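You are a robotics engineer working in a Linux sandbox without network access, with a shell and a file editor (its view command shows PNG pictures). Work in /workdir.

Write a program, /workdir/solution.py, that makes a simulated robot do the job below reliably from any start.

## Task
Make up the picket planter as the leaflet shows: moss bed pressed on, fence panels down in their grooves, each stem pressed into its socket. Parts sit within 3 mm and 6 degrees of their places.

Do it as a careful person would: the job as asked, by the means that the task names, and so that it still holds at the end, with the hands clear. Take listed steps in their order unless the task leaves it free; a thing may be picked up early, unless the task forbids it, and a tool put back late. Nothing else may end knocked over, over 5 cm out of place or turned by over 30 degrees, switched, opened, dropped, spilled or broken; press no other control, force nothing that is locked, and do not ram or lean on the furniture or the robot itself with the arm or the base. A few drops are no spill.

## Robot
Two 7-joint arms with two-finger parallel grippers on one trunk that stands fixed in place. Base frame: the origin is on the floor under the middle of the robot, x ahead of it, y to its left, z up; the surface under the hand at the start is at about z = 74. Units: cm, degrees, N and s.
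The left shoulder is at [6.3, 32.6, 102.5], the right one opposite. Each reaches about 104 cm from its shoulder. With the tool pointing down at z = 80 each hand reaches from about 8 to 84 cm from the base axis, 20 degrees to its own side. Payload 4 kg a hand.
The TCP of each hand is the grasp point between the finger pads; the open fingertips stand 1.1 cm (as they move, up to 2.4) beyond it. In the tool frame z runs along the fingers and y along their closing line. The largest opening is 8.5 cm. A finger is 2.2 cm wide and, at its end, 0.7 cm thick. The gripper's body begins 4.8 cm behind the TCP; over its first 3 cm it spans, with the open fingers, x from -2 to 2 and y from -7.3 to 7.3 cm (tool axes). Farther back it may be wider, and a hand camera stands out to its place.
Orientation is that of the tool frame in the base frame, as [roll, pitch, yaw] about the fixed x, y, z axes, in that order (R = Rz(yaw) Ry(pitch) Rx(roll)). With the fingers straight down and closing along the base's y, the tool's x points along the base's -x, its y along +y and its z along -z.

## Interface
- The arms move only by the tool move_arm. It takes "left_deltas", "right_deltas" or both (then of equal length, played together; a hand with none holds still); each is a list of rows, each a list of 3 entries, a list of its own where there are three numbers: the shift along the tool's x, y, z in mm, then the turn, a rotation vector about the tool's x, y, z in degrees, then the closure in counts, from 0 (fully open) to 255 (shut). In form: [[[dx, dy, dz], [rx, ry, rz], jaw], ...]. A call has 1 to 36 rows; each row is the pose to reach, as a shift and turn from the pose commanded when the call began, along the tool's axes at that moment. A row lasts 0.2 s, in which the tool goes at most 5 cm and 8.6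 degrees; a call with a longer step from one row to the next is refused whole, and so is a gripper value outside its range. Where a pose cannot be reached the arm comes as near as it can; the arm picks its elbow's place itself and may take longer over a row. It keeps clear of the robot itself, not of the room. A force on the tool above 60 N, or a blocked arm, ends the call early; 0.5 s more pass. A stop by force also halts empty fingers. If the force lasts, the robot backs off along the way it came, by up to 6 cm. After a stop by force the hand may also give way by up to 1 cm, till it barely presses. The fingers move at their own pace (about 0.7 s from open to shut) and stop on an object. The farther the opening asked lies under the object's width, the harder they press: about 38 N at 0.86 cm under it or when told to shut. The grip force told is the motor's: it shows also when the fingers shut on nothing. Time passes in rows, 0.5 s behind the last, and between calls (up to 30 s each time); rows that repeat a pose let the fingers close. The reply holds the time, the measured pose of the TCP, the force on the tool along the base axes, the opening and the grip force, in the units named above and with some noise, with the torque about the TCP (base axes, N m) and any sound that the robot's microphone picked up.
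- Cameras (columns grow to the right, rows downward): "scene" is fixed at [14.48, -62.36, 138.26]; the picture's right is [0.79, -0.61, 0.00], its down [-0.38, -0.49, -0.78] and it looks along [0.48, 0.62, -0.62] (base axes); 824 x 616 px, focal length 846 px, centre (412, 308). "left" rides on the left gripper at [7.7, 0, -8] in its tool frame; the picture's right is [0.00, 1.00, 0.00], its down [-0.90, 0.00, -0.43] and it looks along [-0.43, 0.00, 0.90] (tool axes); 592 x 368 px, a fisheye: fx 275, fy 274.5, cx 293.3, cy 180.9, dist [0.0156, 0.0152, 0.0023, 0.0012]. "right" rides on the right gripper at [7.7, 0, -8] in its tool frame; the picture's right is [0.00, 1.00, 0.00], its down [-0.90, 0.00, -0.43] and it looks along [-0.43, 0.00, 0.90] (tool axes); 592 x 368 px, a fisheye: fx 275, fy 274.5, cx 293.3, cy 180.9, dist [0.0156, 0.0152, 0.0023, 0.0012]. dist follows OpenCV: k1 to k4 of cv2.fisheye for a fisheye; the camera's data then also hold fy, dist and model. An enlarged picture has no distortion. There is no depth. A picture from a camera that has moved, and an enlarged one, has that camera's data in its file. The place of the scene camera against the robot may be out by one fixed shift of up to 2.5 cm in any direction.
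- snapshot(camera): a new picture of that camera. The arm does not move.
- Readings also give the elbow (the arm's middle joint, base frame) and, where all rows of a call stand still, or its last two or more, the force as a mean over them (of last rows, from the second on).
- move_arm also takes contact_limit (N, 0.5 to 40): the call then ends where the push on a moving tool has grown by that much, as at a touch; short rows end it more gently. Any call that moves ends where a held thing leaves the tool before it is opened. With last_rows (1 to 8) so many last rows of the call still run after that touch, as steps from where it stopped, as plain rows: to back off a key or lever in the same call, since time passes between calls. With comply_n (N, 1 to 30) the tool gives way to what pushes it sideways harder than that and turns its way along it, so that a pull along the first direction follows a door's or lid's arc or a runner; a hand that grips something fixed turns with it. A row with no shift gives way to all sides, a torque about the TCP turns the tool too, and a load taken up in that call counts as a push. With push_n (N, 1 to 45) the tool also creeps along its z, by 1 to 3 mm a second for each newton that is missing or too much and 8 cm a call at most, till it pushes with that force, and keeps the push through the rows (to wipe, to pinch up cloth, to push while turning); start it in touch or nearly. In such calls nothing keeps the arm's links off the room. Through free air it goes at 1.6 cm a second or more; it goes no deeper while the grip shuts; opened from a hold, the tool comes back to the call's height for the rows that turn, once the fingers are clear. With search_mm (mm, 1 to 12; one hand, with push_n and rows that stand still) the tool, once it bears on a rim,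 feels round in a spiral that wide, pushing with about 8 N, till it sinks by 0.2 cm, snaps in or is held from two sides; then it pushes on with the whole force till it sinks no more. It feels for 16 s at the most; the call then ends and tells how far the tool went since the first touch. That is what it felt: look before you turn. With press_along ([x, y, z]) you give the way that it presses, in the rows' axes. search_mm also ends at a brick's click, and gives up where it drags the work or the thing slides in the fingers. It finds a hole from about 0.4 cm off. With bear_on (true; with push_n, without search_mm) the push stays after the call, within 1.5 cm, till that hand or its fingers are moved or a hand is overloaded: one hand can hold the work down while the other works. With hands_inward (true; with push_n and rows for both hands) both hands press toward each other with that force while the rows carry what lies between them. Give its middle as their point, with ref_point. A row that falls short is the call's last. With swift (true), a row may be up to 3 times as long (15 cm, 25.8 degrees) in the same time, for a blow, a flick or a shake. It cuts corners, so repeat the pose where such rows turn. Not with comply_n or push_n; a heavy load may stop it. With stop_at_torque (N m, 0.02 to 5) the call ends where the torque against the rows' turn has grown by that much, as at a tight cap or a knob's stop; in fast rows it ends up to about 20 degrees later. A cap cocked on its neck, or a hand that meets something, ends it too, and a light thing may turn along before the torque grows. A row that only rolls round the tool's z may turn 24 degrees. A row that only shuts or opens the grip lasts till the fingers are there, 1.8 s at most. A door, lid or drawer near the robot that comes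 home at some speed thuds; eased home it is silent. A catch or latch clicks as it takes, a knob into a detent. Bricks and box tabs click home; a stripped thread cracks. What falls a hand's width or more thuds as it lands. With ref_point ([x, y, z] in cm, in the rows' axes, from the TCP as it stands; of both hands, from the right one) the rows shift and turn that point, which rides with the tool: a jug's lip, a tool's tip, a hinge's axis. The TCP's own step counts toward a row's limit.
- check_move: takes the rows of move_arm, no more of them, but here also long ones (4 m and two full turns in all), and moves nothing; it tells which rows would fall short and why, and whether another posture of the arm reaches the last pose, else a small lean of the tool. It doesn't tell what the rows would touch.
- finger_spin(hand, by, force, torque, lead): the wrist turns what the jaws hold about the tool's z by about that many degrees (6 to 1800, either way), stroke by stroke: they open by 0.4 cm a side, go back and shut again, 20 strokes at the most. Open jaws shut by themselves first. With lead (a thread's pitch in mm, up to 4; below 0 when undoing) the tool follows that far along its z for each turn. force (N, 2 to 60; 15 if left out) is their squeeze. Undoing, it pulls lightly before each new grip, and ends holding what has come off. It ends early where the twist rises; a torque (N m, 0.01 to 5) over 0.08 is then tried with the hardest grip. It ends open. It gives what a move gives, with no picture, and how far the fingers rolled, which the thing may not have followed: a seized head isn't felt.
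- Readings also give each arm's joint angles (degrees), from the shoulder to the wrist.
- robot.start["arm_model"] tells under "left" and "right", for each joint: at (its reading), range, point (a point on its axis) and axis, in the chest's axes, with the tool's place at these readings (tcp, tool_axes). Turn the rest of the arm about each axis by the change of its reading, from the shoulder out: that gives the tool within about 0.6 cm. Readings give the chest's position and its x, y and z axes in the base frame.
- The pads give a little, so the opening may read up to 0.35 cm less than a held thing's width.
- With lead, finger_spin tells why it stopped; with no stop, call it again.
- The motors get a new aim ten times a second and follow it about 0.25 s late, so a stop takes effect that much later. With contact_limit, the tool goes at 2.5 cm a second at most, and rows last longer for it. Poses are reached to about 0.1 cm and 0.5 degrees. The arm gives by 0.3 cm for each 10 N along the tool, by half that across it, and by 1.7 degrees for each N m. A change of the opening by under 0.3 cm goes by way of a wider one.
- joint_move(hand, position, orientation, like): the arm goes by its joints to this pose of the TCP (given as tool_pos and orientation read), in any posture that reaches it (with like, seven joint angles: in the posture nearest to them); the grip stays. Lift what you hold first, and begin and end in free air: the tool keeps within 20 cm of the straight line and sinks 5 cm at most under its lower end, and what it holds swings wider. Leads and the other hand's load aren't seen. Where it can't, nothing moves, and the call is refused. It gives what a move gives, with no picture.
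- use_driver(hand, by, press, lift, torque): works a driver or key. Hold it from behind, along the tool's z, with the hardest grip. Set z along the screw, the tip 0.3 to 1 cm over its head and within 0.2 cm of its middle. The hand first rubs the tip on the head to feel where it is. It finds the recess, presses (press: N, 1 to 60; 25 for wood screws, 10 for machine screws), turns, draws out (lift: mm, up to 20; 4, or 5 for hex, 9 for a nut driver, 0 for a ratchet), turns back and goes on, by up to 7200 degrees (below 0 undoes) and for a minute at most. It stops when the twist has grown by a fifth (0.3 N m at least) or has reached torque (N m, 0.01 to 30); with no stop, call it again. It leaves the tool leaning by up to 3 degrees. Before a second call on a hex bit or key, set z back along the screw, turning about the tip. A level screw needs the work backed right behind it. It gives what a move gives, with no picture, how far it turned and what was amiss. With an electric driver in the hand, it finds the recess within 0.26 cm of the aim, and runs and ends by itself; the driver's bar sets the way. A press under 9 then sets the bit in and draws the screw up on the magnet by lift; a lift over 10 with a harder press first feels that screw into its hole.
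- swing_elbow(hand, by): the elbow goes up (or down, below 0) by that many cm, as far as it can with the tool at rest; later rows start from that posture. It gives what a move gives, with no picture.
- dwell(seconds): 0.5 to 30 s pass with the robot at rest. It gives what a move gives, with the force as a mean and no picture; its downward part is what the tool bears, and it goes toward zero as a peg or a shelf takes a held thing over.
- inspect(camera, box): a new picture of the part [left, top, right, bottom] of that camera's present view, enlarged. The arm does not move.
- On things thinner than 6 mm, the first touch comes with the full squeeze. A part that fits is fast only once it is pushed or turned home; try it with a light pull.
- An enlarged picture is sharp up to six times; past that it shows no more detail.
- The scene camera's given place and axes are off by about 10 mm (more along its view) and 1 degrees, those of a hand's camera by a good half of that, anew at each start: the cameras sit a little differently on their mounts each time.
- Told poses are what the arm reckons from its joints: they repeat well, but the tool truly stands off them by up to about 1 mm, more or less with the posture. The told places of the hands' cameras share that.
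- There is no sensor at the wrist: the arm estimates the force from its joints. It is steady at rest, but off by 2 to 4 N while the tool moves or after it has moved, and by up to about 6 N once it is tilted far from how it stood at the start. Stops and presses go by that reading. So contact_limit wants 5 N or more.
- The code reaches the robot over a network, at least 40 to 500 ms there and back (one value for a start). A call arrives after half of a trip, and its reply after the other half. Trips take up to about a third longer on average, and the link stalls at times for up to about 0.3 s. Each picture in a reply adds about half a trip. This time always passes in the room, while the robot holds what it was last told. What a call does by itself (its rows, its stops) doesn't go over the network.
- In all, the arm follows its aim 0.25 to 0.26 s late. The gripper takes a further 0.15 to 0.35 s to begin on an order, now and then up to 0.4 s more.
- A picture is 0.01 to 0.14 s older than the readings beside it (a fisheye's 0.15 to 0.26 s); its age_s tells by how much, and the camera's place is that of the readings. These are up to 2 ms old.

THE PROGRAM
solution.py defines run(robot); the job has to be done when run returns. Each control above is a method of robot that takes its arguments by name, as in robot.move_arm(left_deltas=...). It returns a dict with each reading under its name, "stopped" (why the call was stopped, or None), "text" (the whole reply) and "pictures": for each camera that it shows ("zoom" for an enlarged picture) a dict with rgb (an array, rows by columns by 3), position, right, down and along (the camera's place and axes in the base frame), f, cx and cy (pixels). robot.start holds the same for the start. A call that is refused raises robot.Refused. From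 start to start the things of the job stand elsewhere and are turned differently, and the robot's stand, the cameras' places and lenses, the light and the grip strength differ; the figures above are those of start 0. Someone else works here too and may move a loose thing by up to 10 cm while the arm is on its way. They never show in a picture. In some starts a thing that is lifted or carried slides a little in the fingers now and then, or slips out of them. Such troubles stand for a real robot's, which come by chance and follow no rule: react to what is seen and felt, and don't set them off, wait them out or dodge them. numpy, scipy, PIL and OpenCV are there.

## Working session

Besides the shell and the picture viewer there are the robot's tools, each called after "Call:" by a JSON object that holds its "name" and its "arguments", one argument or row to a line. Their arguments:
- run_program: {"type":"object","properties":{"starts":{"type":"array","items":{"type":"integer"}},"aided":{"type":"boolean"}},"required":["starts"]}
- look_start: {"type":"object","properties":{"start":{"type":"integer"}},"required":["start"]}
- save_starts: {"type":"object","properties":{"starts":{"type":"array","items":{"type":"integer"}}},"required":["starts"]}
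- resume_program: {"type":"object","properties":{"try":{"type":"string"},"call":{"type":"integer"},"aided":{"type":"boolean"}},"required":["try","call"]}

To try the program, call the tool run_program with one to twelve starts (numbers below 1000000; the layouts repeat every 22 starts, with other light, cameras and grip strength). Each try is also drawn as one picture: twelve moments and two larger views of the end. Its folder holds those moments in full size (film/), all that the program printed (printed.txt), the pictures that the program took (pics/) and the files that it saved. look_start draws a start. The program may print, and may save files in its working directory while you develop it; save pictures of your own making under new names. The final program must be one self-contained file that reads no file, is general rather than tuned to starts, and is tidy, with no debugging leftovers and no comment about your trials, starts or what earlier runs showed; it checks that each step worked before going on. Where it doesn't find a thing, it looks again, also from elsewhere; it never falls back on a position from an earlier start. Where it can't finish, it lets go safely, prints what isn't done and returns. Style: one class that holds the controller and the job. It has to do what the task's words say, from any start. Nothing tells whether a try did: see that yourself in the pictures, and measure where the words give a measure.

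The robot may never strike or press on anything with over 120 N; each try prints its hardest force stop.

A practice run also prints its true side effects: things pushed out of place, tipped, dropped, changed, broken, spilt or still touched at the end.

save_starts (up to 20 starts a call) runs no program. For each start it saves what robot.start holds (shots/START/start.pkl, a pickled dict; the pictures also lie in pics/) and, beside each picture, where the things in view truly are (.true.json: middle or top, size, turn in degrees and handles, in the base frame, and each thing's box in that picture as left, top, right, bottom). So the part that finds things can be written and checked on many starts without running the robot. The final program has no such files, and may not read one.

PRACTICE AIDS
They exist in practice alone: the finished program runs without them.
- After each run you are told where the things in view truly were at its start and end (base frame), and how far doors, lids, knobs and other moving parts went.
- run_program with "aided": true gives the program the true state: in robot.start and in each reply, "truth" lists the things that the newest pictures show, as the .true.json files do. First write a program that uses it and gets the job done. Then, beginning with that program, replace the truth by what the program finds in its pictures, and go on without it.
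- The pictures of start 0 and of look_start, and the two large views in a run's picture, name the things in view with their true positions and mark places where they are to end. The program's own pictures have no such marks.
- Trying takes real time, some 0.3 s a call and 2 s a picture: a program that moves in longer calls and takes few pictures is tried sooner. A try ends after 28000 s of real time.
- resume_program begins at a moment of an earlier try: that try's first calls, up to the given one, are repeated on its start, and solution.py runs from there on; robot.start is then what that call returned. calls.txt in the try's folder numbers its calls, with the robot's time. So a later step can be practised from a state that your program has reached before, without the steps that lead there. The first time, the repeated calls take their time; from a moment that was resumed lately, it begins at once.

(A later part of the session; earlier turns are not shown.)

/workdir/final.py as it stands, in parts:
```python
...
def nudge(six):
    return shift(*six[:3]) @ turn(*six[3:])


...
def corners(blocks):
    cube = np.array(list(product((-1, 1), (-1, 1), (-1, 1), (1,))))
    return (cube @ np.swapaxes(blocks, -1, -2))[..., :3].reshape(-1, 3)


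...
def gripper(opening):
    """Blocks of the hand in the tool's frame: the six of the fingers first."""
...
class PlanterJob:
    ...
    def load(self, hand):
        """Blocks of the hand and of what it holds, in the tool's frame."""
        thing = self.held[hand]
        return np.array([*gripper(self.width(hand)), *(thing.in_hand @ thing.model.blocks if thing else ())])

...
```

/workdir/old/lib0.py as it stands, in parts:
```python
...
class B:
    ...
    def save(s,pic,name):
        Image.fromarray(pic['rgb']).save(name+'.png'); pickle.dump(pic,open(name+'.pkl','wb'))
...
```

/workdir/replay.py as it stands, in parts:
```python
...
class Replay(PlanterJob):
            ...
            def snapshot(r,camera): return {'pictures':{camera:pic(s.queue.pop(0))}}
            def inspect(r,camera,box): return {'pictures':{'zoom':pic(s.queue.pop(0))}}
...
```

```bash
cd /workdir && cat src/parts.py src/dbg.py
```

```text
# ---------------------------------------------------------------- the kit

BASE, BED, LONG, SHORT = "planter base", "moss bed", "long panel", "short panel"
YELLOW, RED, TUFT = "yellow tulip", "red tulip", "grass tuft"
PANELS, TULIPS = (LONG, SHORT), (YELLOW, RED)
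TABLE, BOARD = 74.0, 1.2
PLATE, POST_X, POST_Y, POST_TOP = 1.6, 3.6, 15.2, 6.6
BED_HEIGHT, PANEL_HEIGHT, PICKET_PITCH, PIN, COLLAR = 3.4, 6.0, 1.61, 1.4, 0.63
SOCKETS = 4.7 * (np.arange(6) - 2.5)
LEAFLET_LEAN = 27
HALF_TURNS = np.array([turn(), turn(z=180)])
UPENDED = shift(z=5) @ turn(y=180)
ANY_TURN = np.array([turn(z=angle) for angle in range(0, 360, 15)])
FLAT_PLAY, ROUND_PLAY = (0.5, 0.05, 0.5, 0.1, 6, 0.5), (0.5, 0.1, 0.5, 0.6, 6, 0.6)


def greyness(rgb):
    return 300 * rgb[..., 2] / (rgb[..., 0] + rgb[..., 2] + 10)


def greenness(rgb):
    return 150 * (rgb[..., 1] - np.maximum(rgb[..., 0], rgb[..., 2])) / (rgb.mean(-1) + 20)


def filling(solids, step):
    """Points that fill convex solids."""
    points = []
    for solid in solids:
        low, size = solid.min(0), np.ptp(solid, axis=0)
        grid = np.array(list(product(*[(np.arange(n) + 0.5) / n for n in np.ceil(size / step)]))) * size + low
        faces = ConvexHull(solid).equations
        points.append(grid[(grid @ faces[:, :3].T + faces[:, 3] < 0).all(1)])
    return np.vstack(points)


# A model has: body and rough, its edges in full and in outline; cue and paint, its colours; blocks, which enclose
# it; core, which lies within it; rests, its attitudes on the board; turns, those in which it looks the same.
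# A part also has: grips; play, how far it may shift in the fingers; entry, the height over its seat at which it
# is lined up; snaps, whether it is heard to go home.
def base_model():
    solids = [slab(4.6, 16.2, PLATE, 0.2, 0.1)]
    rims = ((2.5, 4.6), about(16.2)), (about(2.5), (13.8, 16.2))
    blocks = [half @ block(x, y, (0, PLATE)) for half in HALF_TURNS for x, y in rims]
    for x, y in product(about(POST_X), (-POST_Y, 0, POST_Y)):
        span = (y - (0.85 if y >= 0 else 0.42), y + (0.85 if y <= 0 else 0.42))
        blocks.append(block((x - 0.42, x + 0.42), (y - 0.42, y + 0.42), (PLATE, 7.55)))
        solids.append(corners(block((x - 0.42, x + 0.42), span, (PLATE, POST_TOP))))
        solids.append(lathe([(0.26, 6.9), (0.36, 7.25), (0.32, 7.55)], (x, y), 10))
        if y:
            solids.append(corners(block((x - np.sign(x) * 0.85, x), (y - 0.42, y + 0.42), (PLATE, POST_TOP))))
    solids += [lathe([(0.5, PLATE), (0.5, 2.6), (0.3, 3.0)], (0, y), 12) for y in about(9.4)]
    return SimpleNamespace(body=shape(solids, 0.4), rough=shape(solids[:1], 0.4), cue=greyness, blocks=np.array(blocks),
                           paint={"pale": filling([corners(block(about(4.6), about(16.2), (1.2, PLATE)))], 0.4)},
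                           core=blocks[0], rests=[turn()], turns=HALF_TURNS)


def bed_model():
    solid = slab(2.5, 13.8, BED_HEIGHT, 0.5, 0.05)
    body = shape([solid], 0.3, [(ring(0.65, BED_HEIGHT, (0, y)), Z) for y in SOCKETS])
    grips = [pinch((x, 0, 1 + 1.1 * abs(sin(tilt))), tilt, 5, 6.4, abs(tilt) / 3 + 3 * abs(x) - 10, turn(z=90))
             for x in (-6, -3.6, 3.6, 6) for tilt in (-25, 0, 25)]
    core = block(about(2.5), about(13.8), (0, BED_HEIGHT))
    return SimpleNamespace(body=body, rough=shape([solid], 0.3), cue=greenness, paint={"green": filling([solid], 0.4)},
                           blocks=core[None], core=core, rests=[turn()], turns=HALF_TURNS,
                           grips=grips, play=FLAT_PLAY, entry=1.8, snaps=True)


def panel_model(length, pickets):
    half, pitch = length / 2, 1.2 + (length - 1 - 1.2 * pickets) / (pickets + 1)
    middles = pitch * (np.arange(pickets) - (pickets - 1) / 2)
    outlines = [[(x - 0.6, 0), (x + 0.6, 0), (x - 0.6, 5.2), (x + 0.6, 5.2), (x, PANEL_HEIGHT)] for x in middles]
    stile = [(0.5, 0), (0.1, 0), (0, 0.15), (0, 5), (0.5, 5)]
    outlines += [[(side * (half - inward), z) for inward, z in stile] for side in (-1, 1)]
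    solids = [np.array([(x, y, z) for x, z in outline for y in about(0.15)]) for outline in outlines]
    solids += [corners(block(about(half - 0.4), about(0.1), (z, z + 0.8))) for z in (0.8, 3.4)]
    body = shape(solids, 0.25)
    grips = [pinch((x, 0, z + 1.1 * abs(sin(tilt))), tilt, 0.32, 1.8,
                   abs(tilt) / 2 + 12 * abs(x) ** 0.5 + 25 * (z - 3.7))
             for x in np.linspace(2.2 - half, half - 2.2, 5) for z in (3.7, 4.5) for tilt in (-30, -15, 0, 15, 30)]
    round_the_end = (4.2, 30), (4.2, 50), (4.2, 70), (3, 90), (1.8, 110), (1.8, 130), (1.8, 180)
    grips += [pinch((end * (half - 1.9), 0, z), end * tilt, 0.32, 1.4, 20, firm=False)
              for end in (-1, 1) for z, tilt in round_the_end]
    spans = [(shift(x, 0, PANEL_HEIGHT / 2), PANEL_HEIGHT) for x in middles if abs(x) < half - 1.5]
    spans += [(shift(z=z) @ turn(y=90), length) for z in (1.5, 2.5) if length < 7]
    grips += [pinch((0, 0, depth), tilt, width, width + 1.2, 40 + abs(tilt), middle @ turn(x=face), False, 0.9)
              for middle, width in spans for face in (-90, 90) for depth, tilt in ((0.1, 0), (0, -20), (0, 20))]
    shoves = [pinch((0, 0, (1.1 * cos(lean) - 0.55) / abs(sin(lean))), 0, 0, SHUT, 0,
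                    shift(half + 2.4, 0, z) @ turn(x=lean) @ turn(z=way))
              for lean in (-90, -70, -50, -30, 30, 50, 70, 90) for z in (1.2, 2.2, 3.2) for way in (-90, 90)]
    core = block(about(half), about(0.15), (0, PANEL_HEIGHT))
    return SimpleNamespace(body=body, rough=body, cue=greyness, paint={"pale": filling(solids, 0.3)},
                           blocks=core[None], core=core, rests=[turn()], turns=HALF_TURNS,
                           grips=grips, shoves=shoves, play=FLAT_PLAY, entry=5.3, snaps=False)


def stem_model(length, colour=None):
    """A tulip of the given colour, or a grass tuft. A tulip is best held by its head, a tuft by its collar."""
    pin = lathe([(0.22, 0), (0.335, 0.13), (0.335, PIN)])
    grips = [pinch((np.sign(tilt) * (1.1 * cos(tilt) - depth), 0, 1.52 + 1.1 * abs(sin(tilt))), tilt, 1.27, 3.0,
                   abs(abs(tilt) - 43) / 4 + 30 * (0.8 - depth))
             for tilt in (-90, -55, 35, 45, 55, 70, 90, 115) for depth in (0.75, 0.45)]
    holds = [(-0.3, 0.67, 45), (2.3, 1.27, 25)]
    if colour:
        head = lathe([(0.5, -3.3), (1.04, -2.9), (1.29, -2.3), (1.3, -1.6), (1.18, -0.8), (0.83, -0.15)]) + length * Z
        green = [pin, lathe([(COLLAR, PIN), (COLLAR, 2.7), (0.45, 3.0)]), lathe([(0.27, 3), (0.27, length - 3.3)])]
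        body, paint = shape([*green, head], 0.12), {"green": filling(green[1:], 0.25), colour: filling([head], 0.25)}
        upper = [block(about(1.1), about(1.1), (3.3, 8)), block(about(1.3), about(1.3), (length - 3.3, length))]
        rests = [shift(z=0.2), shift(-length / 2, 0, 0.55) @ turn(y=86) @ turn(z=180)]
        grips += [pinch((-1.1 * sin(tilt), 0, length - 1.9 - 1.1 * cos(tilt)), tilt, 2.52, 4.2, abs(tilt) / 3 - 40)
                  for tilt in (-30, -15, 0, 15, 30, 45, 60, 90)]
        holds += [(length - 4.8, 0.54, 30), (length - 1.7, 2.52, 25)]
    else:
        green = [pin, lathe([(COLLAR, PIN), (COLLAR, 3.0), (0.44, 3.33)]), lathe([(0.45, 3.33), (0.68, 5.2)]),
                 lathe([(0.68, 5.2), (1.3, 8.2)])]
        body, paint = shape(green, 0.1), {"green": filling(green, 0.2)}
        upper = [block(about(1), about(1), (3.3, 6)), block(about(1.5), about(1.5), (6, length))]
        rests = [shift(-5, 0, 0.48) @ turn(y=82) @ turn(z=180)]
        holds += [(4.4, 1.8, 37), (6.1, 2.4, 35), (7.8, 2.6, 35)]
    grips += [pinch((1.1 * abs(cos(tilt)) - depth, 0, z), tilt, width, width + 1.2,
                    abs(tilt - 90) / 6 + cost - 12 * depth, firm=False)
              for z, width, cost in holds for depth in (0.3, 0.7, 0.45 * width) if depth < 0.6 * width
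              for tilt in (50, 70, 90, 110, 130)]
    foot = [block(about(0.33), about(0.33), (0, PIN)), block(about(COLLAR), about(COLLAR), (PIN, 3.3))]
    core = block(about(0.4), about(0.4), (PIN, length - 1.5))
    return SimpleNamespace(body=body, rough=body, cue=None if colour else greenness, paint=paint,
                           blocks=np.array(foot + upper), core=core, rests=rests, turns=ANY_TURN,
                           grips=grips, play=ROUND_PLAY, entry=1.7, snaps=True)


KIT = {BASE: base_model(), BED: bed_model(), LONG: panel_model(14.3, 8), SHORT: panel_model(6.3, 3),
       YELLOW: stem_model(13.8, "yellow"), RED: stem_model(12.6, "red"), TUFT: stem_model(9.9)}
SEATS = {BED: [shift(z=PLATE)],
         LONG: [shift(x, y, PLATE) @ turn(z=90) for x in (POST_X, -POST_X) for y in about(POST_Y / 2)],
         SHORT: [shift(0, y, PLATE) for y in about(POST_Y)],
         **{kind: [shift(0, y, PLATE + BED_HEIGHT - PIN) for y in about(SOCKETS[socket])]
            for kind, socket in ((YELLOW, 3), (TUFT, 4), (RED, 5))}}
STAGE = {BED: 1, LONG: 2, SHORT: 2, YELLOW: 3, TUFT: 3, RED: 3}
BOARD_TOP = block(about(16), about(44), (-BOARD, 0))
FOOTPRINT = block(about(4.8), about(16.4), (0, PLATE))
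PAGE = block(about(0.1), about(21), (2, 29.7))


def new_thing(kind, pose):
    """A thing on the table. seat is set once it sits in the planter, in_hand and grip while it is held,
    and lost when it is no longer known to be at its pose."""
    return SimpleNamespace(kind=kind, model=KIT[kind], pose=pose, seat=None, in_hand=None, grip=None, lost=False)


def middle_of(thing):
    points = corners(thing.model.blocks)
    return carry(thing.pose, (points.min(0) + points.max(0)) / 2)


def is_level(thing):
    return thing.pose[2, 2] > 0.99999


def misplacement(pose, goal, model):
    """How far the foot of a part is from where it belongs."""
    foot = corners(model.blocks[0])[::2] * (1, 1, 0) * (model.turns is not ANY_TURN)
    return norm(carry(pose, foot) - carry(goal, foot), axis=1).max()


def best_of(ways, count=1):
    return sorted((way for way in ways if way.merit > -np.inf), key=lambda way: -way.merit)[:count]


def ranking(merits, count=6):
    """Numbers of the best of those that are possible."""
    order = np.argsort(-merits)[:count]
    return order[merits[order] > -np.inf]


def second_grips(model, first):
    """The best firm grips that a hand can take on a part while the other one has the first grip."""
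    ways = []
    for grip, take in product(model.grips, model.turns):
        if grip.firm:
            blocks = np.array([take @ grip.tool @ shift(z=-back) @ gripper(grip.opening) for back in (0, 3)])
            room = gaps(blocks, first.tool @ gripper(first.opening), 2.0).min()
            ways.append(SimpleNamespace(merit=20 * room - grip.cost if room > 0.3 else -np.inf, grip=grip, take=take))
    return best_of(ways, 8)


import pickle,time,traceback,os
np.set_printoptions(precision=2,suppress=True,linewidth=200)
LOG=open('log.txt','w')
def log(*a): print(*a,file=LOG); LOG.flush()
_fit=fit
LAST={}
def fit(sights,start,spread,reaches):
    r=_fit(sights,start,spread,reaches); LAST['r']=r; return r
_scan=scan
def scan(plans,paint,poses,*a):
    r=_scan(plans,paint,poses,*a); log('   scan',list(paint),round(float(r[0]),2),None if r[1] is None else r[1][:3,3]); return r
class Spy:
    def __init__(s,r): s.r=r; s.start=r.start; s.Refused=r.Refused; s.truth={}; s.n=0; s.take(r.start)
    def take(s,rep):
        t=rep.get('truth')
        if t: s.new=(t['things'] if isinstance(t,dict) else t)
    def __getattr__(s,name):
        def call(**k):
            rep=getattr(s.r,name)(**k); s.n+=1; s.take(rep)
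            ex=[l for l in rep['text'].split('\n') if not l.startswith(('left_','right_','chest','time_s','truth')) and 'joints allow' not in l]
            if name in('move_arm','joint_move') and (rep['stopped'] or ex): log(f'   #{s.n}',name,rep['stopped'],[e[:200] for e in ex])
            return rep
        return call
def strip(t): return None if t is None else {k:(v._asdict() if k=='grip' and v else v) for k,v in vars(t).items() if k!='model'}
class Dbg(PlanterJob):
    def __init__(s,robot):
        super().__init__(robot); s.nv=0; os.makedirs('views',exist_ok=True)
    def true(s,thing):
        T=[t for t in getattr(s.robot,'new',[]) if thing.kind.split()[0] in t['name'] and thing.kind.split()[1] in t['name']]
        if not T: return ''
        c=middle_of(thing); t=min(T,key=lambda t:norm(t['centre']-c))
        return f"true d={np.array(t['centre'])-c} yaw {t['yaw']} tilt {t['tilt']}"
    def say(s,thing):
        p=thing.pose; ax=p[:3,2] if p[2,2]<.7 else p[:3,0]
        return f"{thing.kind} {middle_of(thing)} yaw {np.degrees(np.arctan2(ax[1],ax[0])):.1f} tilt {np.degrees(np.arccos(min(1,p[2,2]))):.1f} {s.true(thing)}"
    def look(s,hand,points=None):
        v=super().look(hand,points); s.nv+=1; v.n=s.nv
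        d=dict(vars(v)); d['rgb']=cv2.imencode('.jpg',v.rgb.astype(np.uint8),[1,97,cv2.IMWRITE_JPEG_SAMPLING_FACTOR,cv2.IMWRITE_JPEG_SAMPLING_FACTOR_444])[1]
        d['state']=dict(things=[strip(t) for t in s.things],readings={k:x for k,x in s.readings.items() if k not in('pictures','truth','arm_model')},base=strip(s.base),board=s.board,leaflet=s.leaflet,ground=s.ground,fixtures=s.fixtures,mount=s.mount,shoulder=s.shoulder,truth=getattr(s.robot,'new',None),call=s.robot.n)
        pickle.dump(d,open(f'views/{s.nv:03d}.pkl','wb')); return v
    def calibrate(s,hand):
        r=super().calibrate(hand); log('calibrate',hand,r,*LAST['r'],'v',s.nv,'cpu',time.process_time()); return r
    def fit_thing(s,thing,views,guesses,spread):
        t=time.process_time(); r=super().fit_thing(thing,views,guesses,spread); old=thing.pose; thing.pose=r[0]
        log('  fit',[v.n for v in views],views[0].hand[0],r[1],'moved',np.round(apart(old,r[0]),2),s.say(thing),f'{time.process_time()-t:.1f}s'); thing.pose=old; return r
    def find_parts(s,views):
        t=time.process_time(); n=len(s.things); super().find_parts(views); log('parts',[v.n for v in views],f'{time.process_time()-t:.1f}s')
        for t in s.things[n:]: log('    ',s.say(t))
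    def grasp(s,thing,w):
        g=thing.pose@w.take@w.grip.tool
        log('  pick',w.hand,'merit',round(w.merit,1),'at',w.grip.tool[:3,3],'w',w.grip.width,'cost',round(w.grip.cost,1),'z',g[:3,2],'x',g[:3,0],'call',s.robot.n); super().grasp(thing,w); log('  got',s.width(w.hand))
    def set_fingers(s,hand,opening):
        super().set_fingers(hand,opening)
        if opening==SHUT and s.board is not None: log('   shut',s.width(hand),s.readings[hand+'_contact_force'])
    def put_down(s,hand,spots): th=s.held[hand]; super().put_down(hand,spots); log('  laid',s.say(th),'call',s.robot.n)
    def press(s,hand,goal,force): super().press(hand,goal,force); log('  pressed',hand,(inv(s.base.pose)@goal)[:3,3],'z',s.tool(hand)[:3,2],s.heard)
    def move(s,hand,*stops,**k):
        r=super().move(hand,*stops,**k); e=apart(stops[-1],s.tool(hand))
        if not r or k.get('step',1)<.16: log(f'   #{s.robot.n} move',hand[0],r,k,'left',(stops[-1]-s.tool(hand))[:3,3],round(e[1],1),'F',s.readings[hand+'_contact_force'],'w',s.width(hand),'' if r or 'contact_limit' in k else (s.readings[hand+'_joint angles'],postures(hand,s.shoulder[hand],stops[-1][None])[:2]))
        return r
    def measure(s,hand,seat,leeway):
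        th=s.held[hand]; t=time.process_time()
        try: g=super().measure(hand,seat,leeway)
        finally: p,sh=LAST['r']; log('  meas',[s.nv-1,s.nv],sh,'grip',p[:6],'base',p[6:9],'w',p[12:15],f'{time.process_time()-t:.1f}s')
        log('       off',(th.pose-g)[:3,3],turn_of(th.pose@inv(g)),s.true(th)); return g
    def aim_camera(s,hand,points,sides,*a,**k):
        super().aim_camera(hand,points,sides,*a,**k); eye=(s.tool(hand)@CAMERA)[:3,3]; d=eye-points.mean(0)
        log('  aim',hand[0],unit(d),round(norm(d)),'side',round((np.array(sides)@unit(d)).max(),2),'hidden',round(screened(points,eye,np.array([*s.fixtures,*s.standing(a[0] if a else None),*s.arm(OTHER[hand],empty=True)])).mean(),2))
    def advance(s):
        log(f'== {next((k for k in SEATS if s.open_seats(k)),None)} call {s.robot.n} t={s.readings["time_s"]} cpu {time.process_time():.0f}')
        try: super().advance()
        except Exception as e: log('!! ',repr(e),'call',s.robot.n,'view',s.nv); raise
    def recover(s):
        try: super().recover()
        except Exception as e: log('!!R ',repr(e),'call',s.robot.n,'view',s.nv); raise
    def search(s,thing,views):
        r=super().search(thing,views); old=thing.pose; thing.pose=(r+[old])[0]; log('  search',[v.n for v in views][::9],len(r),s.backing_for(thing,views)(thing.pose[None]),s.say(thing)); thing.pose=old; return r
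def run(robot):
    j=Dbg(Spy(robot))
    try: j.run()
    finally: log('end calls',j.robot.n,'views',j.nv,'t',j.readings['time_s'],'cpu',time.process_time())
```

```bash
cd /workdir && ls runs/027_start124/pics | grep -v json | tail -70 | tr '\n' ' '; ls runs/027_start124/film; sed -n 225,280p runs/027_start124/calls.txt | tr '\n' ';'; cat src/drop.py; cat ed.py
```

```text
122_zoom.png 128_zoom.png 129_zoom.png 138_zoom.png 147_zoom.png 148_zoom.png 152_zoom.png 153_zoom.png 163_zoom.png 171_zoom.png 172_zoom.png 179_zoom.png 180_zoom.png 190_zoom.png 199_zoom.png 200_zoom.png 205_zoom.png 206_zoom.png 216_zoom.png 224_zoom.png 225_zoom.png 229_zoom.png 230_zoom.png 240_zoom.png 248_zoom.png 249_zoom.png 253_zoom.png 254_zoom.png 264_zoom.png 272_zoom.png 273_zoom.png 275_zoom.png 276_zoom.png 289_zoom.png 297_zoom.png 298_zoom.png 310_zoom.png 312_zoom.png 315_zoom.png 328_zoom.png 330_zoom.png 334_zoom.png 343_zoom.png 344_zoom.png 346_zoom.png 347_zoom.png 363_zoom.png 365_zoom.png 370_zoom.png 381_zoom.png 384_zoom.png 388_zoom.png 396_zoom.png 397_zoom.png 410_zoom.png 418_zoom.png 419_zoom.png 430_zoom.png 438_zoom.png 439_zoom.png 448_zoom.png 449_zoom.png 451_zoom.png 452_zoom.png 454_zoom.png 455_zoom.png 468_zoom.png 470_zoom.png 473_zoom.png 475_zoom.png 00_0s.png
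01_40s.png
02_80s.png
03_104s.png
04_163s.png
05_236s.png
06_337s.png
07_473s.png
08_657s.png
09_770s.png
10_900s.png
11_1038s.png
225 522.5 s move_arm;226 524.3 s move_arm;227 526.3 s move_arm;228 530.4 s move_arm;229 534.0 s move_arm;230 534.1 s inspect;231 534.3 s inspect;232 538.1 s move_arm;233 538.2 s inspect;234 538.4 s inspect;235 540.2 s move_arm;236 543.6 s move_arm;237 545.0 s move_arm;238 547.2 s move_arm;239 552.3 s move_arm;240 553.7 s move_arm;241 555.9 s move_arm;242 559.9 s move_arm;243 564.9 s move_arm;244 566.3 s move_arm;245 570.0 s move_arm;246 570.1 s inspect;247 574.7 s move_arm;248 576.7 s move_arm;249 578.8 s move_arm;250 580.8 s move_arm;251 586.4 s move_arm;252 590.7 s move_arm;253 590.8 s inspect;254 591.0 s inspect;255 595.1 s move_arm;256 598.6 s move_arm;257 600.0 s move_arm;258 602.2 s move_arm;259 607.4 s move_arm;260 608.9 s move_arm;261 611.3 s move_arm;262 615.3 s move_arm;263 619.2 s move_arm;264 622.2 s move_arm;265 622.3 s inspect;266 625.1 s move_arm;267 625.3 s inspect;268 631.2 s move_arm;269 633.5 s move_arm;270 633.6 s inspect;271 638.0 s move_arm;272 640.0 s move_arm;273 642.0 s move_arm;274 644.0 s move_arm;275 651.3 s move_arm;276 654.5 s move_arm;277 656.9 s move_arm;278 659.3 s move_arm;279 661.3 s move_arm;280 665.3 s move_arm;

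class Drop(Dbg):
    def __init__(s,robot):
        super().__init__(robot); s.rng=np.random.default_rng(int(abs(sum(robot.start['left_tool_pos']))*100+robot.start['pictures']['left']['rgb'].sum()%1000))
    def drop(s,hand,how):
        th=s.held[hand]; th.dropped=True; log('  DROP',how,s.say(th),'call',s.robot.n)
        s.held[hand]=None; th.in_hand=None; s.set_fingers(hand,th.grip.opening+.5); s.lose(th,'was dropped for practice')
    def due(s,th): return th is not None and th.kind in DROPS and not getattr(th,'dropped',False)
    def pick(s,thing,w):
        super().pick(thing,w); r=s.rng
        if s.due(s.held[w.hand]) and r.random()<PLOW:
            c=middle_of(thing); s.move(w.hand,nudge_about(c,(r.normal(0,.5),r.choice([-1,1])*r.uniform(.3,1.3),r.uniform(-1,1),r.normal(0,4),r.normal(0,4),r.normal(0,6)))@s.tool(w.hand),contact_limit=8); s.drop(w.hand,'low')
    def line_up(s,hand,seat):
        if s.due(s.held[hand]): s.drop(hand,'hover')
        return super().line_up(hand,seat)
    def shove(s,t):
        r=super().shove(t); log('  shove',r,s.say(t),'call',s.robot.n); return r
Dbg=Drop
def sub(f,a,b,n=1):
    f=f'/workdir/src/{f}.py'; s=open(f).read(); assert s.count(a)>=1,(f,a); assert n==0 or s.count(a)==n,(f,a,s.count(a)); open(f,'w').write(s.replace(a,b))
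def meth(name,new,f='job'):
    """replace a method/function by name"""
    import re
    f=f'/workdir/src/{f}.py'; s=open(f).read()
    m=re.search(r'^( *)def '+name+r'\(.*?(?=^\1(?:def |# ---)|^\S(?<![)\]])|\Z)',s[:],re.S|re.M) if False else None
    L=s.split('\n'); i=next(k for k,l in enumerate(L) if l.lstrip().startswith(f'def {name}(') and len(l)-len(l.lstrip()) in(0,4) and (f.endswith('job.py') and l.startswith('    ') or not f.endswith('job.py') and not l.startswith(' ')))
    ind=len(L[i])-len(L[i].lstrip()); k=i+1
    while k<len(L) and (not L[k].strip() or len(L[k])-len(L[k].lstrip())>ind): k+=1
    while not L[k-1].strip(): k-=1
    L[i:k]=new.strip('\n').split('\n') if new.strip() else []
    open(f,'w').write('\n'.join(L))
```

```bash
cd /workdir && python - <<'P'
from PIL import Image
names='343 344 346 347 396 397 418 419 468 470 473 475'.split()
W=Image.new('RGB',(1600,1200))
for k,n in enumerate(names):
    im=Image.open(f'runs/027_start124/pics/{n}_zoom.png').convert('RGB'); im.thumbnail((400,400)); W.paste(im,(400*(k%4),400*(k//4)))
W.save('/tmp/m.png')
P
```

```text
(no output)
```

View /tmp/m.png

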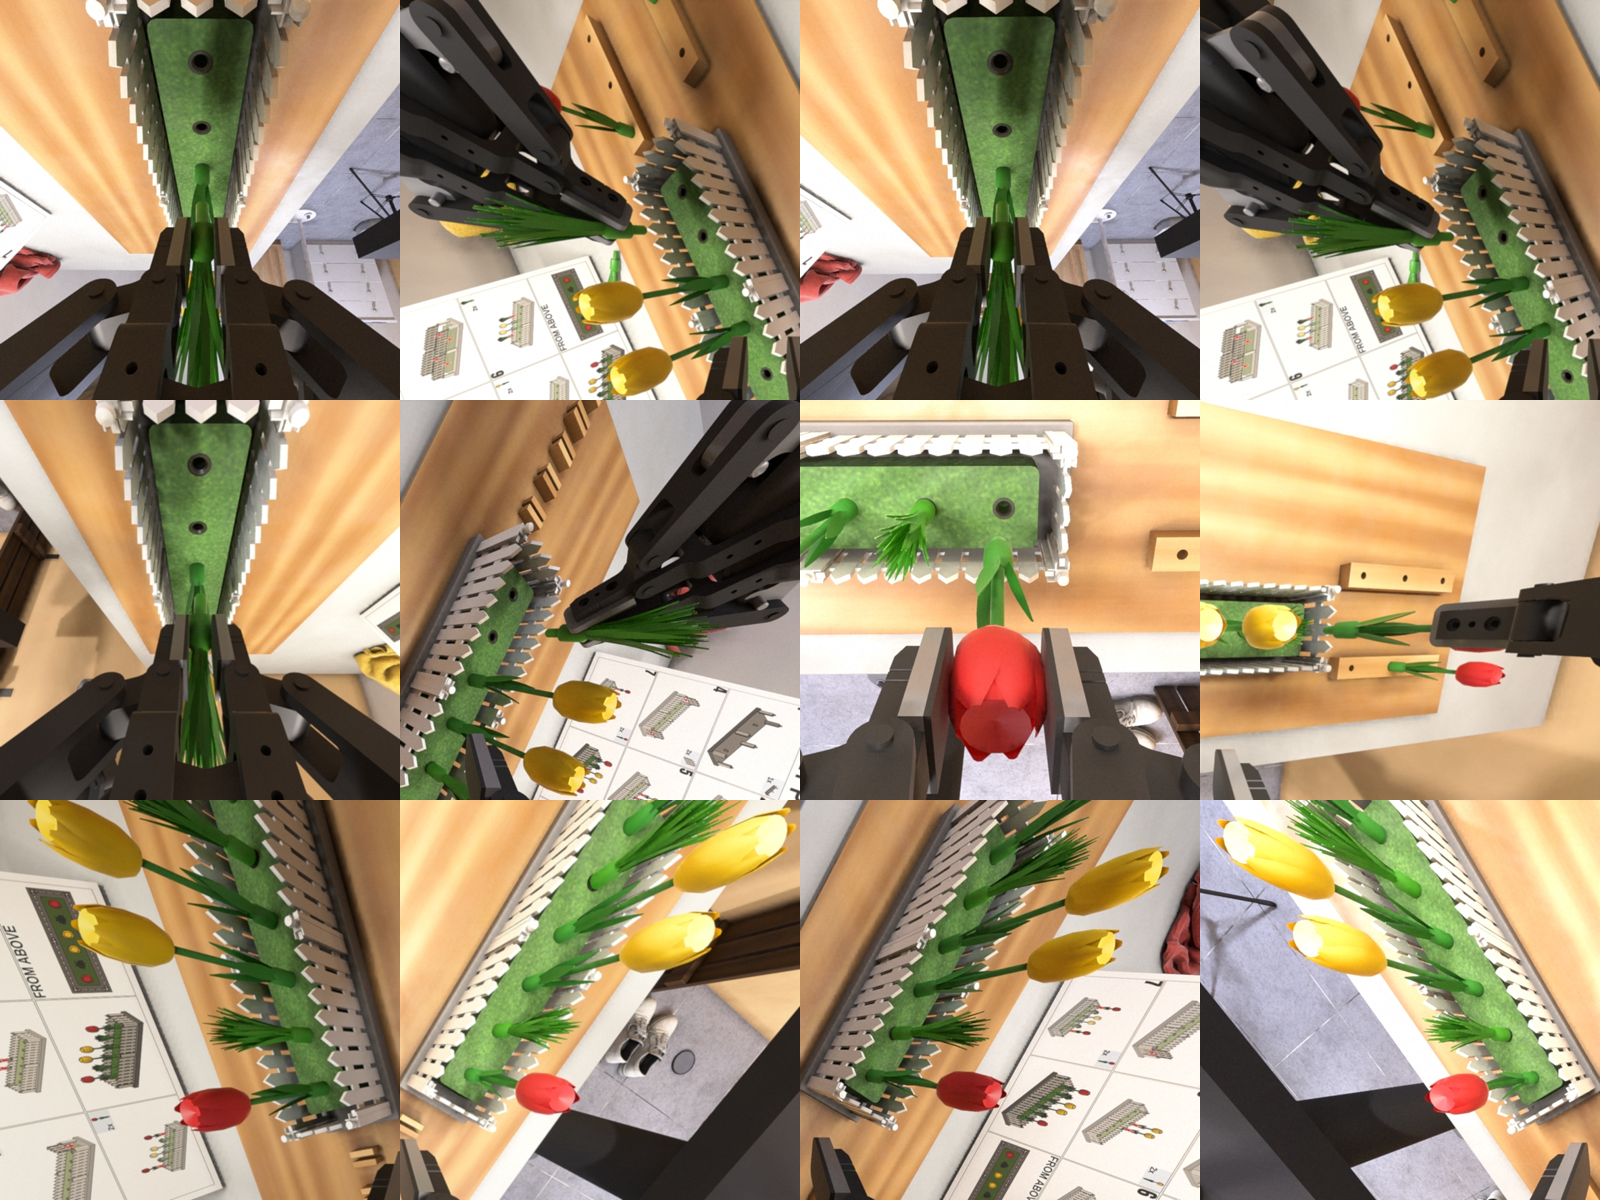

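```bash
cd /workdir && cat > solution.py <<'P'
import numpy as np
from PIL import Image
def run(robot):
    s=robot.start
    print(s['text'][:1500])
    for h in ('left','right'):
        p=robot.snapshot(camera=h)
        Image.fromarray(p['pictures'][h]['rgb']).save(f'snap_{h}.png')
        t=p.get('truth'); t=t['things'] if isinstance(t,dict) else t
        for x in t:
            if 'tuft' in x['name'] or 'bed' in x['name']: print(h,x['name'],x['centre'],x.get('yaw'),x.get('tilt'))
        p=robot.inspect(camera=h,box=[150,40,450,330])
        Image.fromarray(p['pictures']['zoom']['rgb']).save(f'zoom_{h}.png')
P
```

```text
(no output)
```

Call:
{"name": "resume_program", "arguments": {
  "try": "027_start124",
  "call": 307,
  "aided": true
}}

```text
start 124: the program ran to its end; ended at 738 s after 4 calls; force stops 0; side effects: moss bed is still touched; stem is still touched; picture: runs/028_start124/film.png
truly, at the start (base frame, cm): long fence panel middle [63.0, 35.5, 78.1], turned 0.0 degrees; long fence panel middle [63.0, 31.3, 78.1], turned 0.0 degrees; long fence panel middle [63.0, 27.1, 78.1], turned 0.0 degrees; long fence panel middle [63.0, 22.9, 78.1], turned 0.0 degrees; short fence panel middle [63.0, 18.7, 78.1], turned 0.0 degrees; short fence panel middle [63.0, 14.5, 78.1], turned 0.0 degrees; moss bed middle [73.5, -5.0, 76.9], turned -90.0 degrees; red tulip middle [68.0, -29.5, 81.7], turned -90.0 degrees; grass tuft middle [87.1, -18.8, 75.1], turned 119.0 degrees; yellow tulip middle [68.0, -36.0, 82.3], turned -90.0 degrees; yellow tulip middle [57.5, -42.5, 82.3], turned -90.0 degrees; grass tuft middle [53.1, -6.1, 76.3], turned -157.0 degrees; red tulip middle [57.5, -36.0, 81.7], turned -90.0 degrees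; planter base middle [62.0, -5.0, 79.0], turned -90.0 degrees; planter kit board middle [66.0, -5.0, 75.4], turned -90.0 degrees
truly, at the end (base frame, cm): long fence panel middle [58.5, -12.6, 79.7], turned -90.0 degrees; long fence panel middle [58.5, 2.5, 79.7], turned -90.0 degrees; long fence panel middle [65.7, -12.6, 79.7], turned -90.0 degrees; long fence panel middle [65.6, 2.6, 79.7], turned -90.0 degrees; short fence panel middle [62.1, -20.2, 79.7], turned 0.0 degrees; short fence panel middle [62.0, 10.2, 79.7], turned 1.0 degrees; moss bed middle [62.0, -5.0, 78.5], turned -90.0 degrees; red tulip middle [68.0, -29.5, 81.7], turned -90.0 degrees; grass tuft middle [87.1, -18.8, 75.1], turned 119.0 degrees; yellow tulip middle [62.1, -7.3, 85.7], turned -71.0 degrees; yellow tulip middle [62.0, -2.7, 85.7], turned -89.0 degrees; grass tuft middle [62.1, -12.1, 84.0], turned -179.0 degrees; red tulip middle [57.5, -36.0, 81.7], turned -90.0 degrees; planter base middle [62.0, -5.0, 79.0], turned -90.0 degrees; planter kit board middle [66.0, -5.0, 75.4], turned -90.0 degrees; planter leaflet middle [100.6, -4.5, 87.3], turned -87.0 degrees
time_s: 736.4
left_tool_pos: [52.71, 0.19, 91.85]
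left_orientation: [-147.3, -9.6, -126.0]
left_contact_force: [1.9, -1.0, 2.0]
left_mean force: [2.02, -0.99, 1.9]
left_torque: [0.11, 0.15, -0.18]
left_gripper_width: 1.79
left_finger_force: 0.1
left_joint angles: [-11.1, 43.4, -62.9, 107.9, 70.6, 28.9, 32.6]
left_elbow: [33.81, 39.41, 133.52]
right_tool_pos: [62.1, -13.62, 82.82]
right_orientation: [178.9, 35.6, -90.5]
right_contact_force: [-5.5, -2.5, 19.8]
right_mean force: [-5.54, -2.58, 19.81]
right_torque: [0.3, -0.09, -0.02]
right_gripper_width: 1.29
right_finger_force: 28.8
right_joint angles: [-7.6, 53.1, -16.5, 79.1, -28.9, 52.1, -73.9]
right_elbow: [39.18, -38.01, 127.91]
right joints allow a turn about the tool's z of: [120.0, -310.0]
chest position: [-0.04, -0.0, 102.49]
chest axes: [[1.0, 0.0, 0.0006], [0.0, 1.0, 0.0], [-0.0006, 0.0, 1.0]]
left moss bed [62.0, -5.0, 78.5] -90.0 0
left grass tuft [87.1, -18.8, 75.1] 119.0 83
left grass tuft [62.1, -12.1, 84.0] -179.0 0
right moss bed [62.0, -5.0, 78.5] -90.0 0
right grass tuft [87.1, -18.8, 75.1] 119.0 83
right grass tuft [62.1, -12.1, 84.0] -179.0 0
```

```bash
cd /workdir && cp old/final_v2.py solution.py && cat src/body.py | sed -n 1,45p; for d in $(ls -d runs/0*/ ); do [ -f $d/log.txt ] && awk -v d=$d '/^== /{k=$2" "$3} /pressed/{ if (k!~/panel/) { n++; if ($0!~/snap/) {m++; print d,k,$0} } }' $d/log.txt; done | tail -40; grep -h "pressed" runs/0[12]*/log.txt | grep -c snap
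```

```text
# ---------------------------------------------------------------- the robot

SIDE = {"left": 1, "right": -1}
OTHER = {"left": "right", "right": "left"}
UPPER_ARM, FOREARM, WRIST = 42.08, 31.44, 30.95
JOINT_LIMITS = np.array([175, 126, 175, 145, 175, 117, 175])
DOWN = turn(x=180)
SHUT, WIDE = 0.0, 8.5
CAMERA = towards((7.7, 0, -8), (-0.4311, 0, 0.9023), Y)
HOUSING = [block(about(3.75), about(3.75), (-13, -8.5)), block(about(4.7), about(4.7), (-36, -13)),
           block((5.6, 9.8), about(1.6), (-12.5, -8.0)), block((-6, -3.5), about(2), (-11.7, -7.8)),
           block((0, 8.5), about(4.5), (-19, -13))]
# tool is the tool's pose in the part's frame. Only a firm grip will do for setting the part.
# feel is how much farther the open fingers go to feel for the ground.
Grip = namedtuple("Grip", "tool width opening cost firm feel")


def fingertip(opening):
    """How far the fingers end beyond the TCP."""
    return np.sqrt(5.7 ** 2 - (opening / 2 - 0.5) ** 2) - 3.25


def gripper(opening):
    """Blocks of the hand in the tool's frame: the six of the fingers first."""
    tip, half = fingertip(opening), opening / 2
    spans = [(1.1, (half, half + 0.7), (tip - 3.75, tip)), (1.1, (half + 0.7, half + 1.35), (tip - 3.75, tip - 0.4)),
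             (1.6, (half, half + 2.4), (tip - 6.3, tip - 3.75))]
    fingers = [block(about(x), side * np.array(y), z) for x, y, z in spans for side in (-1, 1)]
    return np.array(fingers + [block(about(2), about(6.2 + 0.13 * opening), (-10, tip - 6.3))] + HOUSING)


def pad_marks(y, z):
    """The light side faces of the finger pads."""
    face = np.array([(1.1, y[0], z[0]), (1.1, y[1], z[0]), (1.1, y[1], z[1]), (1.1, y[0], z[1])])
    return shape([], 0.1, [(face, X), ((face * [1, -1, 1])[::-1], X)])


PADS = {SHUT: pad_marks((0.095, 0.568), (-1.365, 2.053)), WIDE: pad_marks((4.441, 4.95), (-2.668, 0.759))}


def wrist_of(poses):
    return poses[..., :3, 3] - WRIST * poses[..., :3, 2]


def postures(hand, shoulder, poses):
runs/016_start65/ moss bed   pressed left [0.  0.  1.6] z [-0.   -0.01 -1.  ] 
runs/016_start68/ red tulip   pressed right [-0.   11.75  3.6 ] z [ 0.38  0.31 -0.87] 
runs/016_start68/ red tulip   pressed right [-0.   11.75  3.6 ] z [ 0.38  0.3  -0.88] 
runs/016_start68/ red tulip   pressed right [ 0.   11.75  3.6 ] z [ 0.47  0.38 -0.8 ] 
runs/016_start68/ red tulip   pressed right [ 0.   11.75  3.6 ] z [ 0.46  0.37 -0.81] 
runs/020_start75/ red tulip   pressed right [ 0.   11.75  3.6 ] z [ 0.02 -0.01 -1.  ] 
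runs/020_start75/ red tulip   pressed right [ 0.   11.75  3.6 ] z [ 0.01 -0.01 -1.  ] 
runs/020_start75/ red tulip   pressed right [-0.   11.75  3.6 ] z [-0.12 -0.   -0.99] 
runs/020_start75/ red tulip   pressed right [-0.   11.75  3.6 ] z [-0.12 -0.   -0.99] 
runs/020_start75/ red tulip   pressed right [ 0.   11.75  3.6 ] z [-0.09 -0.01 -1.  ] 
runs/020_start75/ red tulip   pressed right [ 0.   11.75  3.6 ] z [-0.09  0.   -1.  ] 
runs/020_start75/ red tulip   pressed right [ 0.   11.75  3.6 ] z [ 0.02 -0.   -1.  ] 
runs/020_start75/ red tulip   pressed right [ 0.   11.75  3.6 ] z [ 0.03  0.   -1.  ] 
runs/020_start75/ red tulip   pressed right [ 0.   11.75  3.6 ] z [-0.01  0.   -1.  ] 
runs/020_start75/ red tulip   pressed right [ 0.   11.75  3.6 ] z [-0.01  0.   -1.  ] 
runs/020_start75/ red tulip   pressed right [ 0.   11.75  3.6 ] z [ 0.74 -0.67  0.  ] 
runs/020_start75/ red tulip   pressed right [ 0.   11.75  3.6 ] z [ 0.74 -0.67 -0.01] 
runs/020_start75/ red tulip   pressed right [ 0.   11.75  3.6 ] z [ 0.72 -0.69  0.02] 
runs/020_start75/ red tulip   pressed right [ 0.   11.75  3.6 ] z [ 0.72 -0.69 -0.01] 
runs/020_start75/ red tulip   pressed right [-0.   11.75  3.6 ] z [ 0.7  -0.71 -0.01] 
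runs/020_start75/ red tulip   pressed right [-0.   11.75  3.6 ] z [ 0.71 -0.7  -0.1 ] 
runs/020_start75/ red tulip   pressed right [ 0.   11.75  3.6 ] z [ 0.72 -0.7  -0.05] 
runs/020_start75/ red tulip   pressed right [ 0.   11.75  3.6 ] z [ 0.72 -0.7  -0.06] 
runs/020_start77/ yellow tulip   pressed right [ 0.   -2.35  3.6 ] z [-0.   -0.01 -1.  ] 
runs/020_start77/ yellow tulip   pressed right [ 0.   -2.35  3.6 ] z [-0.01 -0.01 -1.  ] 
runs/020_start77/ yellow tulip   pressed right [ 0.   -2.35  3.6 ] z [-0.02 -0.01 -1.  ] 
runs/020_start77/ yellow tulip   pressed right [ 0.   -2.35  3.6 ] z [-0.02 -0.01 -1.  ] 
runs/020_start77/ yellow tulip   pressed right [ 0.   -2.35  3.6 ] z [-0.03 -0.02 -1.  ] 
runs/020_start77/ yellow tulip   pressed right [ 0.   -2.35  3.6 ] z [-0.03 -0.01 -1.  ] 
runs/020_start77/ yellow tulip   pressed right [ 0.   -2.35  3.6 ] z [-0.02 -0.01 -1.  ] 
runs/020_start77/ yellow tulip   pressed right [ 0.   -2.35  3.6 ] z [-0.02 -0.01 -1.  ] 
runs/020_start77/ yellow tulip   pressed right [ 0.   -2.35  3.6 ] z [-0.02 -0.01 -1.  ] 
runs/020_start77/ yellow tulip   pressed right [ 0.   -2.35  3.6 ] z [-0.01 -0.01 -1.  ] 
runs/020_start77/ yellow tulip   pressed right [-0.   -2.35  3.6 ] z [-0.   -0.01 -1.  ] 
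runs/020_start77/ yellow tulip   pressed right [-0.   -2.35  3.6 ] z [-0.   -0.01 -1.  ] 
runs/021_start76/ moss bed   pressed right [0.  0.  1.6] z [ 0.01  0.41 -0.91] 
runs/021_start76/ moss bed   pressed right [0.  0.  1.6] z [ 0.01  0.41 -0.91] 
runs/021_start76/ moss bed   pressed right [ 0.  -0.   1.6] z [ 0.02  0.42 -0.91] 
runs/021_start76/ moss bed   pressed right [ 0.  -0.   1.6] z [ 0.01  0.43 -0.9 ] 
runs/022_start83/ yellow tulip   pressed right [0.   2.35 3.6 ] z [ 0.01  0.27 -0.96] 
267
```

```bash
cd /workdir && cat > t30.py <<'P'
import glob,pickle,numpy as np,re
import final as S
out=[]
for d in sorted(glob.glob('runs/0[12]*/')):
    if not glob.glob(d+'views/*.pkl') or int(d[5:8])<16: continue
    lines=open(d+'log.txt').read().split('\n'); last=None; kind=''
    for l in lines:
        if l.startswith('== '): kind=l
        m=re.match(r'  meas \[(\d+), (\d+)\].*grip \[(.*?)\]',l)
        if m: last=(int(m[1]),np.array(m[3].split(),float))
        if 'pressed' in l and 'tuft' in kind and last:
            try: st=pickle.load(open(d+f'views/{last[0]:03d}.pkl','rb'))['state']
            except Exception as e: continue
            th=[t for t in st['things'] if t['in_hand'] is not None]
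            if not th or th[0]['kind']!=S.TUFT: continue
            ih=S.nudge(last[1])@th[0]['in_hand']
            low=S.corners(np.linalg.inv(ih)@S.gripper(1.28)[:2])[:,2].min()-S.PIN
            out.append(low); print(d,round(low,2),'snap' in l, end=' | ')
            last=None
print(); out=np.array(out); print(len(out),np.percentile(out,[0,5,25,50,75,95,100]))
P
python t30.py | tail -30
```

```text
runs/016_start63/ 0.01 True | runs/016_start65/ 0.17 True | runs/016_start65/ 0.06 True | runs/016_start66/ 0.2 True | runs/016_start66/ 0.17 True | runs/016_start67/ 0.02 True | runs/016_start67/ 0.09 True | runs/016_start68/ 0.06 True | runs/016_start68/ 0.01 True | runs/016_start69/ 0.08 True | runs/016_start70/ -0.05 True | runs/016_start70/ 0.03 True | runs/016_start71/ -0.02 True | runs/016_start71/ 0.08 True | runs/016_start72/ -0.04 True | runs/016_start72/ 0.02 True | runs/016_start73/ 0.13 True | runs/016_start73/ -0.12 True | runs/020_start75/ -0.08 True | runs/020_start75/ 0.22 True | runs/020_start76/ -0.02 True | runs/020_start76/ 0.04 True | runs/020_start78/ -0.04 True | runs/020_start78/ -0.16 True | runs/020_start79/ -0.09 True | runs/020_start79/ 0.1 True | runs/020_start80/ -0.1 True | runs/020_start80/ -0.03 True | runs/020_start81/ 0.02 True | runs/020_start81/ -0.04 True | runs/020_start82/ -0.06 True | runs/020_start82/ -0.02 True | runs/021_start81/ -0.13 True | runs/021_start81/ 0.19 True | runs/022_start83/ -0.06 True | runs/022_start83/ 0.19 True | runs/022_start84/ -0.11 True | runs/022_start84/ 0.0 True | runs/022_start85/ 0.17 True | runs/022_start85/ 0.06 True | runs/022_start86/ -0.05 True | runs/022_start86/ 0.06 True | runs/022_start87/ -0.16 True | runs/022_start87/ 0.1 True | runs/022_start88/ 0.01 True | runs/022_start88/ 0.34 True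 | runs/022_start89/ 0.11 True | runs/022_start89/ 0.47 True | runs/022_start90/ -0.15 True | runs/022_start90/ 0.08 True | runs/022_start91/ 0.05 True | runs/022_start91/ -0.01 True | runs/022_start92/ -0.06 True | runs/022_start92/ 0.05 True | runs/024_start102/ -0.06 True | runs/024_start102/ -0.17 True | runs/024_start97/ 0.09 True | runs/024_start97/ 0.06 True | runs/025_start31/ -0.19 True | runs/025_start31/ -0.06 True | runs/025_start53/ 0.0 True | runs/025_start53/ 0.17 True | runs/025_start75/ -0.12 True | runs/025_start75/ 0.13 True | runs/025_start97/ 0.03 True | runs/025_start97/ 0.02 True | 
66 [-0.18684386 -0.15570177 -0.05441401  0.01769147  0.08612498  0.1993555
  0.47098796]
```

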